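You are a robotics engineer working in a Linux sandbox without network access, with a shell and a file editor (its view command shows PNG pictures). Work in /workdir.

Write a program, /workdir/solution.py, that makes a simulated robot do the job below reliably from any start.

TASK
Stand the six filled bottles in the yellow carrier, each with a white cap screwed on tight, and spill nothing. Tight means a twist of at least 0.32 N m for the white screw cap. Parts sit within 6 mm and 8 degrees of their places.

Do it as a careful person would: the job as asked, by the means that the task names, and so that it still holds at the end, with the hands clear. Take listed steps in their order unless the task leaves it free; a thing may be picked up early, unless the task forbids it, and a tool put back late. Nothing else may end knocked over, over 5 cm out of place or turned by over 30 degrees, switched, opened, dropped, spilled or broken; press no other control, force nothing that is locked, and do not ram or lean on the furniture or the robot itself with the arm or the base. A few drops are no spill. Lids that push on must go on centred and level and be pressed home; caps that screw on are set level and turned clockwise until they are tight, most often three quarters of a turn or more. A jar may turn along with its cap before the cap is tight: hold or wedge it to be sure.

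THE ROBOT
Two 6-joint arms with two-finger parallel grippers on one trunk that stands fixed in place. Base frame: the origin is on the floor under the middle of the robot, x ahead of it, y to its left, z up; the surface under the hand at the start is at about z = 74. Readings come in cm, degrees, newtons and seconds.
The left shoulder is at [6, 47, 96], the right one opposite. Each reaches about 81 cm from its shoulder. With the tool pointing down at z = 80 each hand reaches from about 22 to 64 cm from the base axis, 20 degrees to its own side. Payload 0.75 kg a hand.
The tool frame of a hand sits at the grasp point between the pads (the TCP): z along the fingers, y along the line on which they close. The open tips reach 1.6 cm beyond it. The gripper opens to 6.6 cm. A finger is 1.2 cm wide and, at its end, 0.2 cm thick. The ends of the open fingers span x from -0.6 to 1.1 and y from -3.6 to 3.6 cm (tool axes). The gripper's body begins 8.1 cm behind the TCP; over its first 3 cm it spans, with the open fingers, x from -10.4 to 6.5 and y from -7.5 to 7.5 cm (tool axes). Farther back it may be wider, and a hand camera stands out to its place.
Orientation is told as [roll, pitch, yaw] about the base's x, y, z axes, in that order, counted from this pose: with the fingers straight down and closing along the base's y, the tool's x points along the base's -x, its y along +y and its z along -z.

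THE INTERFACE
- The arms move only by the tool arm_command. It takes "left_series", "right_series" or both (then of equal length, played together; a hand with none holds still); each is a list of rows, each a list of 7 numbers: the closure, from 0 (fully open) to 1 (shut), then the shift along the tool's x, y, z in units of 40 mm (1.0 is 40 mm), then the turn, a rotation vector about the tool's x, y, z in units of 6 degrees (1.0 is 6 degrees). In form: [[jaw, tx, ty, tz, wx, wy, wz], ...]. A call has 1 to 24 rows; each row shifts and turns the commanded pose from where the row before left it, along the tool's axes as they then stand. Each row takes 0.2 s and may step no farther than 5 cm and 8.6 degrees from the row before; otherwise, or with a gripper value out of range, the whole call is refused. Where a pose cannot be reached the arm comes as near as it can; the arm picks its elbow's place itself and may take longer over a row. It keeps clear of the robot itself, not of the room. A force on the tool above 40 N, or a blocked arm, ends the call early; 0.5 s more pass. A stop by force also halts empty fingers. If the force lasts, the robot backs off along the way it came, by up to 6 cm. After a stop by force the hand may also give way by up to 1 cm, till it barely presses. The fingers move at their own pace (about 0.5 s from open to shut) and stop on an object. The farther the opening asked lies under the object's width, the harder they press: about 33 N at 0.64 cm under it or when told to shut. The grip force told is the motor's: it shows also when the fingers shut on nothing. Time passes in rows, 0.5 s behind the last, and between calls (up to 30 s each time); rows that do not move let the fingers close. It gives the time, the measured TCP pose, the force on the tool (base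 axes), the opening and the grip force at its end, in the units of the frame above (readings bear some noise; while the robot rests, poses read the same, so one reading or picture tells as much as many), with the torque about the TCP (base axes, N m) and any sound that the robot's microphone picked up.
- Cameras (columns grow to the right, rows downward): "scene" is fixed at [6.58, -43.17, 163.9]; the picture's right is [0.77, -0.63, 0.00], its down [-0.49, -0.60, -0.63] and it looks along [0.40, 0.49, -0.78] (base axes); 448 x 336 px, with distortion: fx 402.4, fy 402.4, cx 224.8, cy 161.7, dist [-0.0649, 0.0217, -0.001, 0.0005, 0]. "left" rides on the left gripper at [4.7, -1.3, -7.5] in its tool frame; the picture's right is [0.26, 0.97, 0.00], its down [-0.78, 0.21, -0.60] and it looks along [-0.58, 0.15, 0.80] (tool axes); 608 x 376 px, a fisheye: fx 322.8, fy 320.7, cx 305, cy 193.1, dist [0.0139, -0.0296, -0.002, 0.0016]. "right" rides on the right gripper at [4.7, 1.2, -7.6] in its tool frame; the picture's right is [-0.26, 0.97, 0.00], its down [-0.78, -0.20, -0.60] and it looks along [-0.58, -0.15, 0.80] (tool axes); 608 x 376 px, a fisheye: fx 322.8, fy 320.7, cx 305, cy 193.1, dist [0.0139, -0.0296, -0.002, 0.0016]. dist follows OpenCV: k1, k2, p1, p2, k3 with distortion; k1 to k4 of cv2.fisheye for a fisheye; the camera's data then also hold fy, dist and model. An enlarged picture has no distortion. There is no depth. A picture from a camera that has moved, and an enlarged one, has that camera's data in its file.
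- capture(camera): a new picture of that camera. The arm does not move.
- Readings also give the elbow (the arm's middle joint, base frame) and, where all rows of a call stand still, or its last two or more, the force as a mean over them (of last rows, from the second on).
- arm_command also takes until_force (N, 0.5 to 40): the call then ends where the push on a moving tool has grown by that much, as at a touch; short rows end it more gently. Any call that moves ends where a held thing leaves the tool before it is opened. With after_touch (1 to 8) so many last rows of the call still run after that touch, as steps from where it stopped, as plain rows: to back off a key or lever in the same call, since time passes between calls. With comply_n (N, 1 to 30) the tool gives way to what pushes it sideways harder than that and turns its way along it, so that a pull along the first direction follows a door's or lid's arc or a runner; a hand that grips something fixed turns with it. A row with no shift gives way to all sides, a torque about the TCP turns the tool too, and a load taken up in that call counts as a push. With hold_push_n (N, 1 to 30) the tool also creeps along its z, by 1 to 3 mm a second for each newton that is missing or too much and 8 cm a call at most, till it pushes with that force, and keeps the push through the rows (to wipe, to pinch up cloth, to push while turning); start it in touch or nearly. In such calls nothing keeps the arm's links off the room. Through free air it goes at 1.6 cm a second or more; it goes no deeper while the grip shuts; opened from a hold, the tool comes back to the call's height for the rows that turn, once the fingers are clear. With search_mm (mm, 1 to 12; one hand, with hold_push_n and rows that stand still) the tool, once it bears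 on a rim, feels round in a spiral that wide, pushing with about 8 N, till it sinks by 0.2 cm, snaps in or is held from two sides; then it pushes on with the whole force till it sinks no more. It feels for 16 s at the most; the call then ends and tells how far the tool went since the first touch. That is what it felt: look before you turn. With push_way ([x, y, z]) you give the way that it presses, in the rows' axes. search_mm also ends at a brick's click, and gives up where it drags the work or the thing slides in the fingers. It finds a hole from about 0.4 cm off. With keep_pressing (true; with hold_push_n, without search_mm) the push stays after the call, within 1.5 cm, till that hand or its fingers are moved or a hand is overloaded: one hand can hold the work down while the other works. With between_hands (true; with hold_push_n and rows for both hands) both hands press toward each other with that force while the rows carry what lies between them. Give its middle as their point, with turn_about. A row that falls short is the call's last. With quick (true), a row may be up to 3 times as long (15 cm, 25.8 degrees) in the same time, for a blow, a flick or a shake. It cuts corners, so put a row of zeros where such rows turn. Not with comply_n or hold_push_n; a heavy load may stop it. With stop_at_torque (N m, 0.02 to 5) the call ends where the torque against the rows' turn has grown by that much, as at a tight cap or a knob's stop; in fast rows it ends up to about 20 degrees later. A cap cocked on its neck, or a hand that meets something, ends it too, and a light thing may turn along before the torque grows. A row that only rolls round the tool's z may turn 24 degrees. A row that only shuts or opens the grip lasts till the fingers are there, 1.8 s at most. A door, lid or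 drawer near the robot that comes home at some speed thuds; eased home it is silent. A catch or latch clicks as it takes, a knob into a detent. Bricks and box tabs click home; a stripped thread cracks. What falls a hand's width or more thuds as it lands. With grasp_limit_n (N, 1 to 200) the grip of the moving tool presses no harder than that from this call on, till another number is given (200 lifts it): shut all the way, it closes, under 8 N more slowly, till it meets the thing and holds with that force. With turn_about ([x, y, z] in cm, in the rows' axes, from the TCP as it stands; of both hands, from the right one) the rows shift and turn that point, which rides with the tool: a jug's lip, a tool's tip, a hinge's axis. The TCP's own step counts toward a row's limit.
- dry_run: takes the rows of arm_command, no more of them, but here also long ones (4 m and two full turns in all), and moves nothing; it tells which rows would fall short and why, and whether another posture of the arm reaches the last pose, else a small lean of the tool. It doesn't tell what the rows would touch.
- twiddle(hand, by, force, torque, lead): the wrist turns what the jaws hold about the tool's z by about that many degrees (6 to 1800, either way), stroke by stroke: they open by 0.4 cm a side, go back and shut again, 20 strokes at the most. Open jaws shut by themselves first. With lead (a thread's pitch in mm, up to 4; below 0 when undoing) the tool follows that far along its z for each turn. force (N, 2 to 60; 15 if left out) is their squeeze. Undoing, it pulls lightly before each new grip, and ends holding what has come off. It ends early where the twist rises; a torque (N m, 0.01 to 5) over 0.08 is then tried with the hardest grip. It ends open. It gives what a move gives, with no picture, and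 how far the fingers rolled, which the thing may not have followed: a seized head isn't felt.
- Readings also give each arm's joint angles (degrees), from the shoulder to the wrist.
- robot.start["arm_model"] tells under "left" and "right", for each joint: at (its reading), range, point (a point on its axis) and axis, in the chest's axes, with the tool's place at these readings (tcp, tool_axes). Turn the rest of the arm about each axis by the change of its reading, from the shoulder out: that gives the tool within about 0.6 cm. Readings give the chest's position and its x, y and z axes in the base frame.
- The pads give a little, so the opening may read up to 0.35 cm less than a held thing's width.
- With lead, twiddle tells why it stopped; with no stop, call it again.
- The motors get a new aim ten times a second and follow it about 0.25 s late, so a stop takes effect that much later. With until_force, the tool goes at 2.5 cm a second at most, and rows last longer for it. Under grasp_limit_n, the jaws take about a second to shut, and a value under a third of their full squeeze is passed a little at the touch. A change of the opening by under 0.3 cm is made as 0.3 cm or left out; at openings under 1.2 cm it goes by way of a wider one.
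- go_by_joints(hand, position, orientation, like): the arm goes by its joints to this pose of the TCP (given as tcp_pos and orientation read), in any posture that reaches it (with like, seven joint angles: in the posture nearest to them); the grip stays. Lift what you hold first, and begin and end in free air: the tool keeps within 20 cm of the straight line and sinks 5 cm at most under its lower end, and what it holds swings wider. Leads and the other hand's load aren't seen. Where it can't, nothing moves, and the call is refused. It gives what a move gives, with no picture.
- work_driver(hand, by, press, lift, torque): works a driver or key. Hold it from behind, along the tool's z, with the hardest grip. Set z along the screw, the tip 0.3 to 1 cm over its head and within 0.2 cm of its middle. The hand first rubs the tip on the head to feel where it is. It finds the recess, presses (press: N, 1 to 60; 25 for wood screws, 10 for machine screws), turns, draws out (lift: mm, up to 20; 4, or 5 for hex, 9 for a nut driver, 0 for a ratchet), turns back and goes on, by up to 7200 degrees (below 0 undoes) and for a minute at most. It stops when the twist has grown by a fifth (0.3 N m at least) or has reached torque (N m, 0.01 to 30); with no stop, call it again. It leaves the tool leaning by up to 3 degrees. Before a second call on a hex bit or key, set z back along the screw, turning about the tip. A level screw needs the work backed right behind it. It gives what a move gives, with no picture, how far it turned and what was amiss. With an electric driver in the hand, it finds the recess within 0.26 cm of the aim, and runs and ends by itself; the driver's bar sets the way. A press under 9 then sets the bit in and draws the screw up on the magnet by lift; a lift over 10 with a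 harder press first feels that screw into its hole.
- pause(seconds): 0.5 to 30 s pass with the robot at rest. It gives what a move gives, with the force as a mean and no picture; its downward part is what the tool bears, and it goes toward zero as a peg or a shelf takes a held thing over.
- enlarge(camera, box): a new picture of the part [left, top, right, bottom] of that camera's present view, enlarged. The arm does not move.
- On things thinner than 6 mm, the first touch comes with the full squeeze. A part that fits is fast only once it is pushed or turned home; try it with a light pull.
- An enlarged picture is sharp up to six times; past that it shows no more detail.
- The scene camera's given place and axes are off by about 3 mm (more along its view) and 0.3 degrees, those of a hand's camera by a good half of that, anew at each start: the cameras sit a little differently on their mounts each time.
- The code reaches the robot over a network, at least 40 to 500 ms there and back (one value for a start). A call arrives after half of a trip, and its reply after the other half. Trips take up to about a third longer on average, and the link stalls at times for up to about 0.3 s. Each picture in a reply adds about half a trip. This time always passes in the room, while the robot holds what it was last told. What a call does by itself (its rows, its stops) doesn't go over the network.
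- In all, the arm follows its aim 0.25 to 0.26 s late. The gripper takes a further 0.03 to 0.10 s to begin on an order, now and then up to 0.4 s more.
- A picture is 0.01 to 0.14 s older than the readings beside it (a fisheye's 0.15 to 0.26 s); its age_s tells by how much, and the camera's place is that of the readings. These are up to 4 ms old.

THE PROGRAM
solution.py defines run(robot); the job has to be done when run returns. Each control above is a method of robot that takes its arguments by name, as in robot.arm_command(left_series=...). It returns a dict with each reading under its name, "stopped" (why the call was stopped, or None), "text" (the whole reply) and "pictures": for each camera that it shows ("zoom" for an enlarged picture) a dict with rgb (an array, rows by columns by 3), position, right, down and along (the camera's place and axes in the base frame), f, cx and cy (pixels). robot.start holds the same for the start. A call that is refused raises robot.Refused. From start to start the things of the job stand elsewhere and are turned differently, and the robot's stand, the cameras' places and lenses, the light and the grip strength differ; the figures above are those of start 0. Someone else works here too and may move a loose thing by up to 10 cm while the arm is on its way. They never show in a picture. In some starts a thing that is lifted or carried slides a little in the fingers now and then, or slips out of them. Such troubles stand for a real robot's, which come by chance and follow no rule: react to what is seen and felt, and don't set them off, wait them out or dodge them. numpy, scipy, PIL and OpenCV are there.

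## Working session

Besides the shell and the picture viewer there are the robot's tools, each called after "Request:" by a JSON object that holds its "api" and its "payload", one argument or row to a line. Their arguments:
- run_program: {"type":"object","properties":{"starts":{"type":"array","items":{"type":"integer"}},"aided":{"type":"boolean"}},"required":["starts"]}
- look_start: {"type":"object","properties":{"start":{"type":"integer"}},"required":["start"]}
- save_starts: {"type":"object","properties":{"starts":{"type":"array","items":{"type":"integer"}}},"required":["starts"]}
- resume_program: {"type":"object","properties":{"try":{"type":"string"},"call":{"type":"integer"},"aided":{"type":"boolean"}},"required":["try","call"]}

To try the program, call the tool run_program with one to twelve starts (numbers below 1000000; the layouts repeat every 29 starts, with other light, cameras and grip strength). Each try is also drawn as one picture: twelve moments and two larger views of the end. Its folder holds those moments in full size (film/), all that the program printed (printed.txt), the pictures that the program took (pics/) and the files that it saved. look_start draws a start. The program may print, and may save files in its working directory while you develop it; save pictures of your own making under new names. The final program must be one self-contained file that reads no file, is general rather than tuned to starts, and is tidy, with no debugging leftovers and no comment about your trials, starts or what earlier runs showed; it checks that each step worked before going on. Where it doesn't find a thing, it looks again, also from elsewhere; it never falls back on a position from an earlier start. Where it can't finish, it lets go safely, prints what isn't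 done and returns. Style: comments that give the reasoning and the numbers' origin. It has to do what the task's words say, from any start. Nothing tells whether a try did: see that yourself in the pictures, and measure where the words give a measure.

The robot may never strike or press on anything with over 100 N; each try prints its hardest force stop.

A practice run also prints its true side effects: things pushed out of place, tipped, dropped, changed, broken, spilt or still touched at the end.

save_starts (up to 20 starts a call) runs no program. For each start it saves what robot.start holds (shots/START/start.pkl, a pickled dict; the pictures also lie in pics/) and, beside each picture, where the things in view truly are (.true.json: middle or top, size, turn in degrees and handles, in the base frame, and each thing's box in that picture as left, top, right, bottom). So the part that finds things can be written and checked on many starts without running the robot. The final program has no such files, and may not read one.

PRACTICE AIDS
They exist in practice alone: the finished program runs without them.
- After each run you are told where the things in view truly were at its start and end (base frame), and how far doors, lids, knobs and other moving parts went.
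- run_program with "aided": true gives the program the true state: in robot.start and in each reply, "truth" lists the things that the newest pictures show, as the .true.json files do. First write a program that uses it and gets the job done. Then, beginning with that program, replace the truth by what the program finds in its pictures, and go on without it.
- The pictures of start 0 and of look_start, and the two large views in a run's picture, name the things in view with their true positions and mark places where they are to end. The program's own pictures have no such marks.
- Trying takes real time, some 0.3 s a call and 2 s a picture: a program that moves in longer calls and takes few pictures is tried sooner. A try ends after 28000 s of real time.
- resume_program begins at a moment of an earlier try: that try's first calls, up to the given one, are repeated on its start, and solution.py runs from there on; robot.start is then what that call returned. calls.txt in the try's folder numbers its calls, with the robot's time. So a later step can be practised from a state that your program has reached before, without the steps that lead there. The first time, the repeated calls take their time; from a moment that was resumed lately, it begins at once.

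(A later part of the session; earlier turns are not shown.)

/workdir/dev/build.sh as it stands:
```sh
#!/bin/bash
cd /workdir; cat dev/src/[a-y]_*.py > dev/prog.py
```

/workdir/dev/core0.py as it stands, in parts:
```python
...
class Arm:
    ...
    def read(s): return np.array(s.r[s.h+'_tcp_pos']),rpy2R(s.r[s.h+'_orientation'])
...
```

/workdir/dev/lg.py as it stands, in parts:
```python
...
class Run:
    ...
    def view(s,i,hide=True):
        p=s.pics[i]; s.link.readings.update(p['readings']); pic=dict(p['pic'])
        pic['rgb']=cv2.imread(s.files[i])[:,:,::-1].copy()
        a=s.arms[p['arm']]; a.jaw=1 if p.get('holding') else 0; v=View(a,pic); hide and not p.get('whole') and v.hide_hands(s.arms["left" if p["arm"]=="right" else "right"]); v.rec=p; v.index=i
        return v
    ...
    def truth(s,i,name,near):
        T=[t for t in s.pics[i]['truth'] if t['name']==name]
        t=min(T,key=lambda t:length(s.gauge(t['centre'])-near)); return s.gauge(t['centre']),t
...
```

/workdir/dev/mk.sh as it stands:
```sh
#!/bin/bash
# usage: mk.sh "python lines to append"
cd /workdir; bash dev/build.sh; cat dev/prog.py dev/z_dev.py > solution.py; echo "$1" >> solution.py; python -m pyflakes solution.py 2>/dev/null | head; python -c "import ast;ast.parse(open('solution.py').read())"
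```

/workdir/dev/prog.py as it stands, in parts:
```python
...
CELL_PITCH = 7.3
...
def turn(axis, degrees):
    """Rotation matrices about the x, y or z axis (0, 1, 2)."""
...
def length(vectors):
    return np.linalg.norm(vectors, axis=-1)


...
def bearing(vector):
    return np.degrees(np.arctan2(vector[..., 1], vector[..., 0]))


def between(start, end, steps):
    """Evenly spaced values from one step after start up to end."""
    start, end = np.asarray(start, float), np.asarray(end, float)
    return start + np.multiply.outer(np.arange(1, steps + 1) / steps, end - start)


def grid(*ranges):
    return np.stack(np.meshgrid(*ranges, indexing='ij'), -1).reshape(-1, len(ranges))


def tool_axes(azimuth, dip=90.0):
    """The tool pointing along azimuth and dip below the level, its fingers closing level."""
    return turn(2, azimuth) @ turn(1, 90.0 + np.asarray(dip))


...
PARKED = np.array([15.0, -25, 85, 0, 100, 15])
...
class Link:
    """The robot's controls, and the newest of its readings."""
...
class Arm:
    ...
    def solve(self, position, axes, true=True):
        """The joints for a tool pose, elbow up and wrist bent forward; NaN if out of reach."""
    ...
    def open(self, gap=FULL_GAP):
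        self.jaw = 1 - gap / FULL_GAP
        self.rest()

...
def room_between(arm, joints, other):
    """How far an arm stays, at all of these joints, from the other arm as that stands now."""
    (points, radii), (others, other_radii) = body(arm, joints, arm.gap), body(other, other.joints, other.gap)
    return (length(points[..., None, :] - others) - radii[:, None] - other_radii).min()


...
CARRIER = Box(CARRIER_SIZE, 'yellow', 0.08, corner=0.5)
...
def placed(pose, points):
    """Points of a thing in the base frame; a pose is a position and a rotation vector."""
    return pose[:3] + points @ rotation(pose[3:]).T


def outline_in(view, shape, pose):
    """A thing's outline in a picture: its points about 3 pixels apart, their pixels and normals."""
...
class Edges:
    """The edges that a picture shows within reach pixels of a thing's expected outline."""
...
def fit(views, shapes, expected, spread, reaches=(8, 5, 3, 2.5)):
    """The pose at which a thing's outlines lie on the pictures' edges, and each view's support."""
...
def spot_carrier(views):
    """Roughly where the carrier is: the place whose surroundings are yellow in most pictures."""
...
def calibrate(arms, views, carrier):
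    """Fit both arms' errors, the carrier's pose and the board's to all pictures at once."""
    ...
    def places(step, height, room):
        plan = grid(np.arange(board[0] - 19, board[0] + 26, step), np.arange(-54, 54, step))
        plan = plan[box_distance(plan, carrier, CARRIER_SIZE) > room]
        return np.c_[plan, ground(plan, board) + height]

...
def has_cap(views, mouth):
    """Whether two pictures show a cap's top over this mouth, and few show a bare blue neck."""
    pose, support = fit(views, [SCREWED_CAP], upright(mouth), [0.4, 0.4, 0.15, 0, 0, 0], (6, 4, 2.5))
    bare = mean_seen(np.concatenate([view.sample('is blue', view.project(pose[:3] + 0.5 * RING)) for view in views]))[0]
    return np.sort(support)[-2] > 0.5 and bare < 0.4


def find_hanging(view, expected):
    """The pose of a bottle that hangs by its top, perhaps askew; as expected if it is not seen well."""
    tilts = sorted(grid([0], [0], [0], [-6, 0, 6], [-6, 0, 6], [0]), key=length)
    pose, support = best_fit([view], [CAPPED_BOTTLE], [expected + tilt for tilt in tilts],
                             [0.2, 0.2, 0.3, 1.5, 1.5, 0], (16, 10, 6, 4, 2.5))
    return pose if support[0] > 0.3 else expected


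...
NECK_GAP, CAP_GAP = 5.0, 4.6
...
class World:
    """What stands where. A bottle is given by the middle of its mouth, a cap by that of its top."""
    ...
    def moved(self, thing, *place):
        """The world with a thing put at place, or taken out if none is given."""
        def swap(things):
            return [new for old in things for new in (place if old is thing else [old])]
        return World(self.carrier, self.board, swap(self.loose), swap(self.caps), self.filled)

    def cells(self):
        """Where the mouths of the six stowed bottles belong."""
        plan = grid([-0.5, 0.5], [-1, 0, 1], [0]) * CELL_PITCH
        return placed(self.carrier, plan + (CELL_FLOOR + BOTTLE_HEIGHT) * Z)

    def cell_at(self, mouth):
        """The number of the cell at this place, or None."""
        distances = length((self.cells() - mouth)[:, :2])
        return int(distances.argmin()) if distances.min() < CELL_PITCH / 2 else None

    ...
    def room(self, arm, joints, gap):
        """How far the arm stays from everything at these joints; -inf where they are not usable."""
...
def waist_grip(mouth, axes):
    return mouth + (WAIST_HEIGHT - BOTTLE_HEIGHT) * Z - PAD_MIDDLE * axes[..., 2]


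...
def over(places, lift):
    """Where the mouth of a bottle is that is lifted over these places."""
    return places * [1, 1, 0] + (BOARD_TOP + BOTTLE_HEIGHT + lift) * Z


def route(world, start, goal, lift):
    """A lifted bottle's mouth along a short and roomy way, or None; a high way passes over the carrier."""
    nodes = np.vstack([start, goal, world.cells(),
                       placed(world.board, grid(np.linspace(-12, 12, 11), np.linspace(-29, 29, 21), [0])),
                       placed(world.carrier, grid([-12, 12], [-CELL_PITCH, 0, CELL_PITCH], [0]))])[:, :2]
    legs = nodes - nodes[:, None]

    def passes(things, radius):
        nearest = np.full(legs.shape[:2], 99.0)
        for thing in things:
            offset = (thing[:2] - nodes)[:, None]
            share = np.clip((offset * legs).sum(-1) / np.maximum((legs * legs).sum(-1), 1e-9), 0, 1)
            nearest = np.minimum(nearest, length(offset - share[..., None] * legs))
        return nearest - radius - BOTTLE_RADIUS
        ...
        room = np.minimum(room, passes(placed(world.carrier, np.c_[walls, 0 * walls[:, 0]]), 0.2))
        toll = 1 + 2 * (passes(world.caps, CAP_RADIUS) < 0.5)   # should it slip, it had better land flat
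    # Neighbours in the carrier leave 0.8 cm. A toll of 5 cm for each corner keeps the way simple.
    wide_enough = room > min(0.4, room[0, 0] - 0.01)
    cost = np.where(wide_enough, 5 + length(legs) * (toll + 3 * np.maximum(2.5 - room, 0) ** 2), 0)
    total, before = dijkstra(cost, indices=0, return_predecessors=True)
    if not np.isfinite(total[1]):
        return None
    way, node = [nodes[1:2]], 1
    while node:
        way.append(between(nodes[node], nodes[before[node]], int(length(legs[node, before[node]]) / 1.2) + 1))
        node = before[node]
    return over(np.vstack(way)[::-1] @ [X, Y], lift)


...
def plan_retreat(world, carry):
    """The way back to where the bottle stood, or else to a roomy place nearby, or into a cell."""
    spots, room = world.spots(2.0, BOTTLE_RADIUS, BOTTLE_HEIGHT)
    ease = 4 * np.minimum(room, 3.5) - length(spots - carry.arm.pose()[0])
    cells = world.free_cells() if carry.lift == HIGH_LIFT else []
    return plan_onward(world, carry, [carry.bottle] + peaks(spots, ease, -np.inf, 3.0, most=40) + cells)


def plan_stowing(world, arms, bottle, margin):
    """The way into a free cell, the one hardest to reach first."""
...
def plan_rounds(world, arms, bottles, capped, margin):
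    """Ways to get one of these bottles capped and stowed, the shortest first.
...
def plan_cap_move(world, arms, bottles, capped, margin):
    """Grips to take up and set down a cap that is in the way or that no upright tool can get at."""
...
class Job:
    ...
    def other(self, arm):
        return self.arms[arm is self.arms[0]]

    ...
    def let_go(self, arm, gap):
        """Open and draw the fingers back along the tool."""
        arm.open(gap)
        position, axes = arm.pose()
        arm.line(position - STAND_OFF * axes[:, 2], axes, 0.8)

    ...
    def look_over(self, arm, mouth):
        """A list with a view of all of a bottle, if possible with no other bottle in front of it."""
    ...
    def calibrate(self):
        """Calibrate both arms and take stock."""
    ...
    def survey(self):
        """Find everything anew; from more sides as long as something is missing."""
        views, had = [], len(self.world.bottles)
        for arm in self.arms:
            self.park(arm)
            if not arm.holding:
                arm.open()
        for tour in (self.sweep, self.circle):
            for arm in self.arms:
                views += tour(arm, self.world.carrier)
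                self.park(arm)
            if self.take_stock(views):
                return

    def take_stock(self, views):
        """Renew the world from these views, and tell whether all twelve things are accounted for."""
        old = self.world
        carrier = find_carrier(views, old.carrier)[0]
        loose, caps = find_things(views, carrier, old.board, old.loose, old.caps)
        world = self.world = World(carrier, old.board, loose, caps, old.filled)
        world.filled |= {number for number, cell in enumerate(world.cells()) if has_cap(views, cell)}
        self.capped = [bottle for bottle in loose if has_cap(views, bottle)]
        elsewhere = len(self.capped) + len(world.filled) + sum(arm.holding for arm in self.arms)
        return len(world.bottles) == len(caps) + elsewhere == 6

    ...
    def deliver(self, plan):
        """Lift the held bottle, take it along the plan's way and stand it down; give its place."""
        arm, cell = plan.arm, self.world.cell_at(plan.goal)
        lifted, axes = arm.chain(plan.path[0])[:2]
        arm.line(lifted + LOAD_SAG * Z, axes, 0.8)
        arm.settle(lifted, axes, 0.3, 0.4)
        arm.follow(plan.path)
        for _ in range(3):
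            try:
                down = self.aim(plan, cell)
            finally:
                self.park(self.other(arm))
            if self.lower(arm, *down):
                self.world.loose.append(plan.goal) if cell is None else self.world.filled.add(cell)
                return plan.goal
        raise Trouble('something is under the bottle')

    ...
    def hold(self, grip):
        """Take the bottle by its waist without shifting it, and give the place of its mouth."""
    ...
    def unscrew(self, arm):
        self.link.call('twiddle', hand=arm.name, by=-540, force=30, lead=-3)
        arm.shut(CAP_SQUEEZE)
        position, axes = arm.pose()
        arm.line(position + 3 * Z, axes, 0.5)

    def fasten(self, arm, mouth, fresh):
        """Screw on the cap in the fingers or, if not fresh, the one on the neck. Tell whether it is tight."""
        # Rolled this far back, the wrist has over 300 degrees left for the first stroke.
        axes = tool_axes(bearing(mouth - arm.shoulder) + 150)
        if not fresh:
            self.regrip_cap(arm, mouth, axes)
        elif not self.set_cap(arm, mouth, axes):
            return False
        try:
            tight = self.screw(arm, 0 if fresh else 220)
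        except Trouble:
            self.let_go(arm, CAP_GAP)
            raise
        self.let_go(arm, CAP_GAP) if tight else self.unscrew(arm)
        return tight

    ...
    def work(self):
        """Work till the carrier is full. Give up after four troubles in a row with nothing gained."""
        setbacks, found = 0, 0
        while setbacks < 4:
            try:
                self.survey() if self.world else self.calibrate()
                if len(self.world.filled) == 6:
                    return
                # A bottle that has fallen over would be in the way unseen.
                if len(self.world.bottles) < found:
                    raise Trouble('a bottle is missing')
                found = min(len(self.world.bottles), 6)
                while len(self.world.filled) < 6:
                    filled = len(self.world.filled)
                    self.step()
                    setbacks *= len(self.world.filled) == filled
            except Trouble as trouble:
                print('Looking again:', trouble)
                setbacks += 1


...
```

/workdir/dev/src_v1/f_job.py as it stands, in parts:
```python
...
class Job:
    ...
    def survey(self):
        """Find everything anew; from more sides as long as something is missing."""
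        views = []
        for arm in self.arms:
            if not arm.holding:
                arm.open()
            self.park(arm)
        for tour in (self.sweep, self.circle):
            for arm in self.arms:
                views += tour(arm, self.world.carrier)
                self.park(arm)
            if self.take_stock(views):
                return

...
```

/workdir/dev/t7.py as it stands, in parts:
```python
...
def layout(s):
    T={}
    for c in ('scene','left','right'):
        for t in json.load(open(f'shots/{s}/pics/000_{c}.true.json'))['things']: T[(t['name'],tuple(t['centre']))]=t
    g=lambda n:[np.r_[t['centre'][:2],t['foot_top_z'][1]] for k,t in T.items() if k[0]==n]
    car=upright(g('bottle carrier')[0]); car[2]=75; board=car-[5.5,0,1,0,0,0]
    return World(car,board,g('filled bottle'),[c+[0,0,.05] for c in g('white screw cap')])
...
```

```bash
cd /workdir; python - <<'E'
s=open('dev/src/f_job.py').read()
s=s.replace("views, had = [], len(self.world.bottles)","views = []")
s=s.replace("""        world = self.world = World(carrier, old.board, loose, caps, old.filled)
        world.filled |= {number for number, cell in enumerate(world.cells()) if has_cap(views, cell)}
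""","""        world = self.world = World(carrier, old.board, loose, caps)
        world.filled = {number for number, cell in enumerate(world.cells()) if has_cap(views, cell)}
        if len(world.bottles) < 6:      # a cell that was filled counts even if its cap is seen poorly
            world.filled |= old.filled
""")
s=s.replace("""                self.world.loose.append(plan.goal) if cell is None else self.world.filled.add(cell)
""","""                if cell is None:
                    self.world.loose.append(plan.goal)
                else:
                    self.world.filled.add(cell)
""")
s=s.replace("""        self.let_go(arm, CAP_GAP) if tight else self.unscrew(arm)
""","""        if tight:
            self.let_go(arm, CAP_GAP)
        else:
            self.unscrew(arm)
""")
s=s.replace("""                    setbacks *= len(self.world.filled) == filled
""","""                    if len(self.world.filled) > filled:
                        setbacks = 0
""")
s=s.replace("""                self.survey() if self.world else self.calibrate()
""","""                if self.world:
                    self.survey()
                else:
                    self.calibrate()
""")
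open('dev/src/f_job.py','w').write(s)
s=open('dev/src/e_plan.py').read()
s=s.replace("""    way, node = [nodes[1:2]], 1
    while node:
        way.append(between(nodes[node], nodes[before[node]], int(length(legs[node, before[node]]) / 1.2) + 1))
        node = before[node]
    return over(np.vstack(way)[::-1] @ [X, Y], lift)
""","""    way, node = [places[1:2]], 1
    while node:
        way.append(between(places[node], places[before[node]], int(length(legs[node, before[node]]) / 1.2) + 1))
        node = before[node]
    return over(np.vstack(way)[::-1], lift)
""")
s=s.replace("""    nodes = np.vstack([start, goal, world.cells(),
                       placed(world.board, grid(np.linspace(-12, 12, 11), np.linspace(-29, 29, 21), [0])),
                       placed(world.carrier, grid([-12, 12], [-CELL_PITCH, 0, CELL_PITCH], [0]))])[:, :2]
""","""    places = np.vstack([start, goal, world.cells(),
                        placed(world.board, grid(np.linspace(-12, 12, 11), np.linspace(-29, 29, 21), [0])),
                        placed(world.carrier, grid([-12, 12], [-CELL_PITCH, 0, CELL_PITCH], [0]))])
    nodes = places[:, :2]
""")
open('dev/src/e_plan.py','w').write(s)
E
cat > dev/t10.py <<'E'
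# offline: observer poses for every carry goal, retreat plans, capper/holder room
import sys; sys.path.insert(0,'dev')
from t8 import *
import prog
class FakeArm(Arm):
    q=PARKED.copy(); g=6.6
    joints=property(lambda s:s.q); gap=property(lambda s:s.g)
class J(Job):
    def __init__(s):
        s.link=Link(RB); s.arms=[FakeArm(s.link,h) for h in('right','left')]; s.tries=0
    def travel(s,arm,goal): s.went=goal
    def look(s,arm,whole=False): return 'v'
j=J(); A={a.name:a for a in j.arms}
def observe(w,c):
    a=c.arm; o=j.other(a); a.q=c.path[-1]; a.g=3; a.jaw=1; o.q=PARKED.copy(); o.jaw=0;o.g=6.6; j.world=w.moved(c.bottle)
    v=j.look_over(o,c.goal+c.lift*Z/2); r=''
    if not v: r+=f' NOLOOK{c.goal[:2].round()}{a.name[0]}'
    try: p=plan_retreat(j.world,c); r+='' if p.goal is c.bottle else f' ret>{p.goal[:2].round()}'
    except Trouble: r+=f' NORETREAT{c.goal[:2].round()}{a.name[0]}q{a.q[1]:.0f}'
    a.q=PARKED.copy(); a.jaw=0; a.g=6.6
    return r
def sim(w):
    o=''; n=0; arms=j.arms
    while w.loose and w.caps:
        r=g=None
        for m in (1.2,0.6):
            r=next(plan_rounds(w,arms,w.loose,False,m),None)
            if r: break
            g=plan_cap_move(w,arms,w.loose,False,m)
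            if g: break
        if g: w=w.moved(g[0].thing,g[1].thing); continue
        if not r: return o+' STUCK'
        carry,cp=r; b=cp.hold.thing
        if carry: o+=observe(w,carry); w=w.moved(carry.bottle,carry.goal)
        w=w.moved(cp.pick.thing); j.world=w
        h=cp.hold.arm; c=cp.capper; c.q=np.r_[PARKED[:5],-150*c.sign]
        if not j.look_over(h,b): o+=' NOLOCATE'
        h.q=h.solve(waist_grip(b,cp.hold.axes),cp.hold.axes); h.g=5; c.g=3
        ax=tool_axes(bearing(b-c.shoulder)+150); qs=[c.solve(b+.5*Z,turn(2,-k)@ax) for k in range(0,310,15)]+[c.solve(b-ax@[2,0,6],ax)]
        rb=room_between(c,np.array(qs),h); rw=w.moved(b).room(c,np.array(qs),4.6).min()
        o+=f' ({rb:.1f} {rw:.1f})'
        h.q=c.q=PARKED.copy(); h.g=c.g=6.6
        st=plan_stowing(w,arms,b,m); o+=observe(w,st); w=w.moved(b); w.filled.add(w.cell_at(st.goal))
    return o
for s in map(int,sys.argv[1:]): print(s,sim(layout(s)),flush=True)
E
bash dev/build.sh; timeout 560 python dev/t10.py 0 1 2 3 4 5 6 7 8 9 10 11 12 13 > /tmp/a.txt 2>&1 & timeout 560 python dev/t10.py 14 15 16 18 19 20 21 22 23 24 25 26 27 28 > /tmp/b.txt 2>&1; wait; cat /tmp/a.txt /tmp/b.txt
```

```text
0  (4.0 3.3) (4.0 5.5) (4.0 8.9) (4.0 6.9) (4.0 9.7) (4.0 9.7)
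1  (4.0 7.5) (4.0 10.2) (4.0 10.2) (4.0 9.1) (4.0 10.4) (4.0 7.0)
2  (4.0 6.2) (4.0 8.2) (4.0 9.3) (4.0 9.7) (4.0 9.7) (4.0 7.9)
3  (4.0 9.8) (4.0 3.4) (4.0 7.9) (4.0 7.3) (4.0 7.7) (4.0 6.9)
4  (4.0 7.4) (4.0 10.2) (4.0 9.7) (4.0 9.6) (4.0 9.7) (4.0 4.6)
5  (4.0 12.1) (4.0 9.0) (4.0 7.7) (4.0 8.7) (4.0 9.7) (4.0 6.9)
6  (4.0 7.4) (4.0 9.7) (4.0 8.3) (4.0 9.7) (4.0 9.3) (4.0 7.7)
7  (4.0 3.3) (4.0 5.5) (4.0 9.7) (4.0 5.9) (4.0 9.3) (4.0 6.0)
8  (4.0 4.6) (4.0 3.4) (4.0 9.7) (4.0 9.7) (4.0 9.7) ret>[ 36. -14.] (4.0 6.9)
9  (4.0 5.1) (4.0 9.1) (4.0 7.9) (4.0 7.7) (4.0 6.7) (4.0 9.7)
10  (4.0 6.1) (4.0 9.7) (4.0 12.0) (4.0 7.4) (4.0 8.0) (4.0 6.9)
11  (4.0 4.7) (4.0 4.6) (4.0 4.7) (4.0 6.9) (4.0 6.9) (4.0 9.7)
12  (4.0 10.2) (4.0 4.5) (4.0 9.6) (4.0 4.7) (4.0 7.7) (4.0 5.2)
13  (4.0 3.4) (4.0 9.7) (4.0 14.0) (4.0 9.6) (4.0 6.9) (4.0 5.2)
14  (4.0 3.1) (4.0 8.9) (4.0 9.7) (4.0 9.7) (4.0 9.7) (4.0 9.7)
15  (4.0 10.2) (4.0 3.4) (4.0 9.7) (4.0 9.1) (4.0 7.7) (4.0 7.7)
16  (4.0 6.9) (4.0 9.2) (4.0 9.6) (4.0 9.5) (4.0 6.2) (4.0 7.7)
18  (4.0 3.9) (4.0 6.8) (4.0 7.1) (4.0 7.7) (4.0 9.1) (4.0 9.7)
19  (4.0 4.7) (4.0 4.7) (4.0 9.7) (4.0 9.1) (4.0 7.7)
20  (4.0 9.4) (4.0 9.7) (4.0 9.6) (4.0 8.0) (4.0 7.7) (4.0 8.0)
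21  (4.0 6.3) (4.0 6.5) (4.0 4.7) (4.0 9.6) (4.0 7.7)
22  (4.0 2.6) (4.0 6.8) (4.0 4.7) (4.0 6.9) (4.0 6.9) (4.0 9.7)
23  (4.0 9.4) (4.0 9.6) (4.0 11.3) (4.0 9.7) (4.0 9.7) (4.0 7.7)
24  (4.0 10.1) (4.0 7.4) (4.0 11.4) (4.0 5.8) (4.0 6.9) (4.0 5.2)
25  (4.0 8.7) (4.0 9.5) (4.0 9.7) (4.0 7.2) (4.0 8.9) (4.0 7.7)
26  (4.0 4.9) (4.0 9.6) (4.0 9.7) (4.0 9.7) (4.0 9.7) (4.0 7.9)
27  (4.0 10.1) (4.0 4.1) (4.0 9.6) (4.0 9.4) (4.0 6.9) (4.0 5.2)
28  (4.0 10.2) (4.0 5.1) (4.0 8.2) (4.0 4.7) (4.0 6.9) (4.0 6.9)
```

```bash
cd /workdir; cat > dev/t11.py <<'E'
import sys; sys.path.insert(0,'dev')
from lg import *
for run in sys.argv[1:]:
    R=Run(run); t=time.time()
    idx=[i for i,p in enumerate(R.pics) if p['world'] is None]
    cal={h:a.calibration.copy() for h,a in R.arms.items()}
    for a in R.arms.values(): a.calibration[:]=0
    views=[R.view(i) for i in idx]
    car,board,sup=calibrate(list(R.arms.values()),views,spot_carrier(views))
    print(run,len(idx),'car',car,'board-car',board-car,'sup',np.median(sup).round(2),'dcal',max(np.abs(R.arms[h].calibration-cal[h]).max() for h in cal).round(2),f'{time.time()-t:.0f}s')
    for h in cal: R.arms[h].calibration[:]=cal[h]
    gone=[];hang=[]
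    for i,p in enumerate(R.pics):
        if p['world'] is None or p['whole']: continue
        v=R.view(i); c=p['world']['carrier']
        if Edges(v,CARRIER,c,2.5).visible>=0.7*len(outline_in(v,CARRIER,c)[0]):
            gone.append((round(fit([v],[CARRIER],c,[.3,.3,0,0,0,1])[1][0],2),i))
        for name,exp,pose,s in p['fits']:
            if name=='CAPPED_BOTTLE' and exp[2]>105:
                f=find_hanging(v,exp); 
                try: tr=R.truth(i,'filled bottle',f[:3]-11.7*Z); e=placed(f,-11.7*Z)-tr[0]; tl=tr[1]['tilt']
                except Exception: e=np.zeros(3); tl=-1
                hang.append(f'{i}:{"=" if f is exp else ""}{length(e[:2]):.1f}/{length(f[3:]):.0f}v{tl:.0f}')
    print('  gone',len(gone),[(float(a),b) for a,b in sorted(gone)[:6]]); print('  hang',' '.join(hang),flush=True)
E
timeout 570 python dev/t11.py 018_start0 018_start1 018_start4 > /tmp/a.txt 2>&1 & timeout 570 python dev/t11.py 018_start6 018_start7 018_start10 > /tmp/b.txt 2>&1; wait; cat /tmp/a.txt /tmp/b.txt
```

```text
018_start0 20 car [49.87  1.36 75.    0.    0.    0.65] board-car [-5.57 -0.05 -1.    0.    0.    0.02] sup 0.73 dcal 0.01 12s
  gone 36 [(0.42, 58), (0.43, 110), (0.48, 39), (0.49, 104), (0.5, 67), (0.53, 112)]
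  hang 28:0.2/1v1 38:0.1/1v1 67:0.3/1v1 76:0.0/1v1 91:0.1/1v1 111:0.2/2v2
018_start1 21 car [54.15 -4.   75.    0.    0.    0.04] board-car [-5.56 -0.01 -1.    0.    0.    0.03] sup 0.79 dcal 0.01 13s
  gone 37 [(0.43, 116), (0.44, 127), (0.48, 50), (0.5, 67), (0.5, 111), (0.53, 100)]
  hang 29:0.1/1v1 41:0.1/1v1 57:0.1/1v1 66:0.1/1v1 94:0.1/0v0 123:0.2/1v1
018_start4 20 car [ 54.38 -13.57  75.     0.     0.     0.1 ] board-car [-5.58  0.02 -1.    0.    0.    0.01] sup 0.75 dcal 0.01 12s
  gone 137 [(0.4, 88), (0.4, 161), (0.43, 221), (0.45, 154), (0.46, 132), (0.46, 165)]
  hang 28:0.0/2v2 38:0.0/1v0 53:0.1/0v0 54:0.1/0v0 63:0.1/1v1 88:0.1/4v4 141:0.0/0v0
018_start6 20 car [ 50.14 -13.45  75.     0.     0.     0.54] board-car [-5.59  0.   -1.    0.    0.    0.02] sup 0.79 dcal 0.24 12s
  gone 39 [(0.25, 118), (0.43, 62), (0.49, 125), (0.5, 78), (0.5, 121), (0.51, 108)]
  hang 28:0.2/1v1 41:0.2/0v0 56:0.1/1v1 77:0.1/1v1 100:0.0/0v0 120:0.1/3v3 121:0.1/2v3
018_start7 20 car [44.36 -4.23 75.    0.    0.    0.07] board-car [-5.54  0.04 -1.    0.    0.   -0.08] sup 0.84 dcal 0.01 13s
  gone 143 [(0.28, 31), (0.31, 64), (0.35, 39), (0.37, 40), (0.39, 41), (0.45, 257)]
  hang 28:0.1/5v5 29:0.1/5v6 39:0.1/1v1 40:0.2/0v1 41:0.2/2v2 71:0.1/0v1 102:0.3/1v1 112:0.1/1v1
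018_start10 21 car [54.62 -8.66 75.    0.    0.    0.39] board-car [-5.59  0.   -1.    0.    0.   -0.04] sup 0.79 dcal 0.01 14s
  gone 111 [(0.34, 216), (0.35, 144), (0.35, 195), (0.39, 149), (0.42, 98), (0.48, 90)]
  hang 30:0.1/0v0 40:0.0/1v0 57:0.2/1v0 174:0.2/1v0
```

```bash
cd /workdir; bash dev/mk.sh ""; df -h /workdir | tail -1; du -sh runs
```

```text
/dev/vda        252G  2.3G   79G   3% /
750M	runs
```

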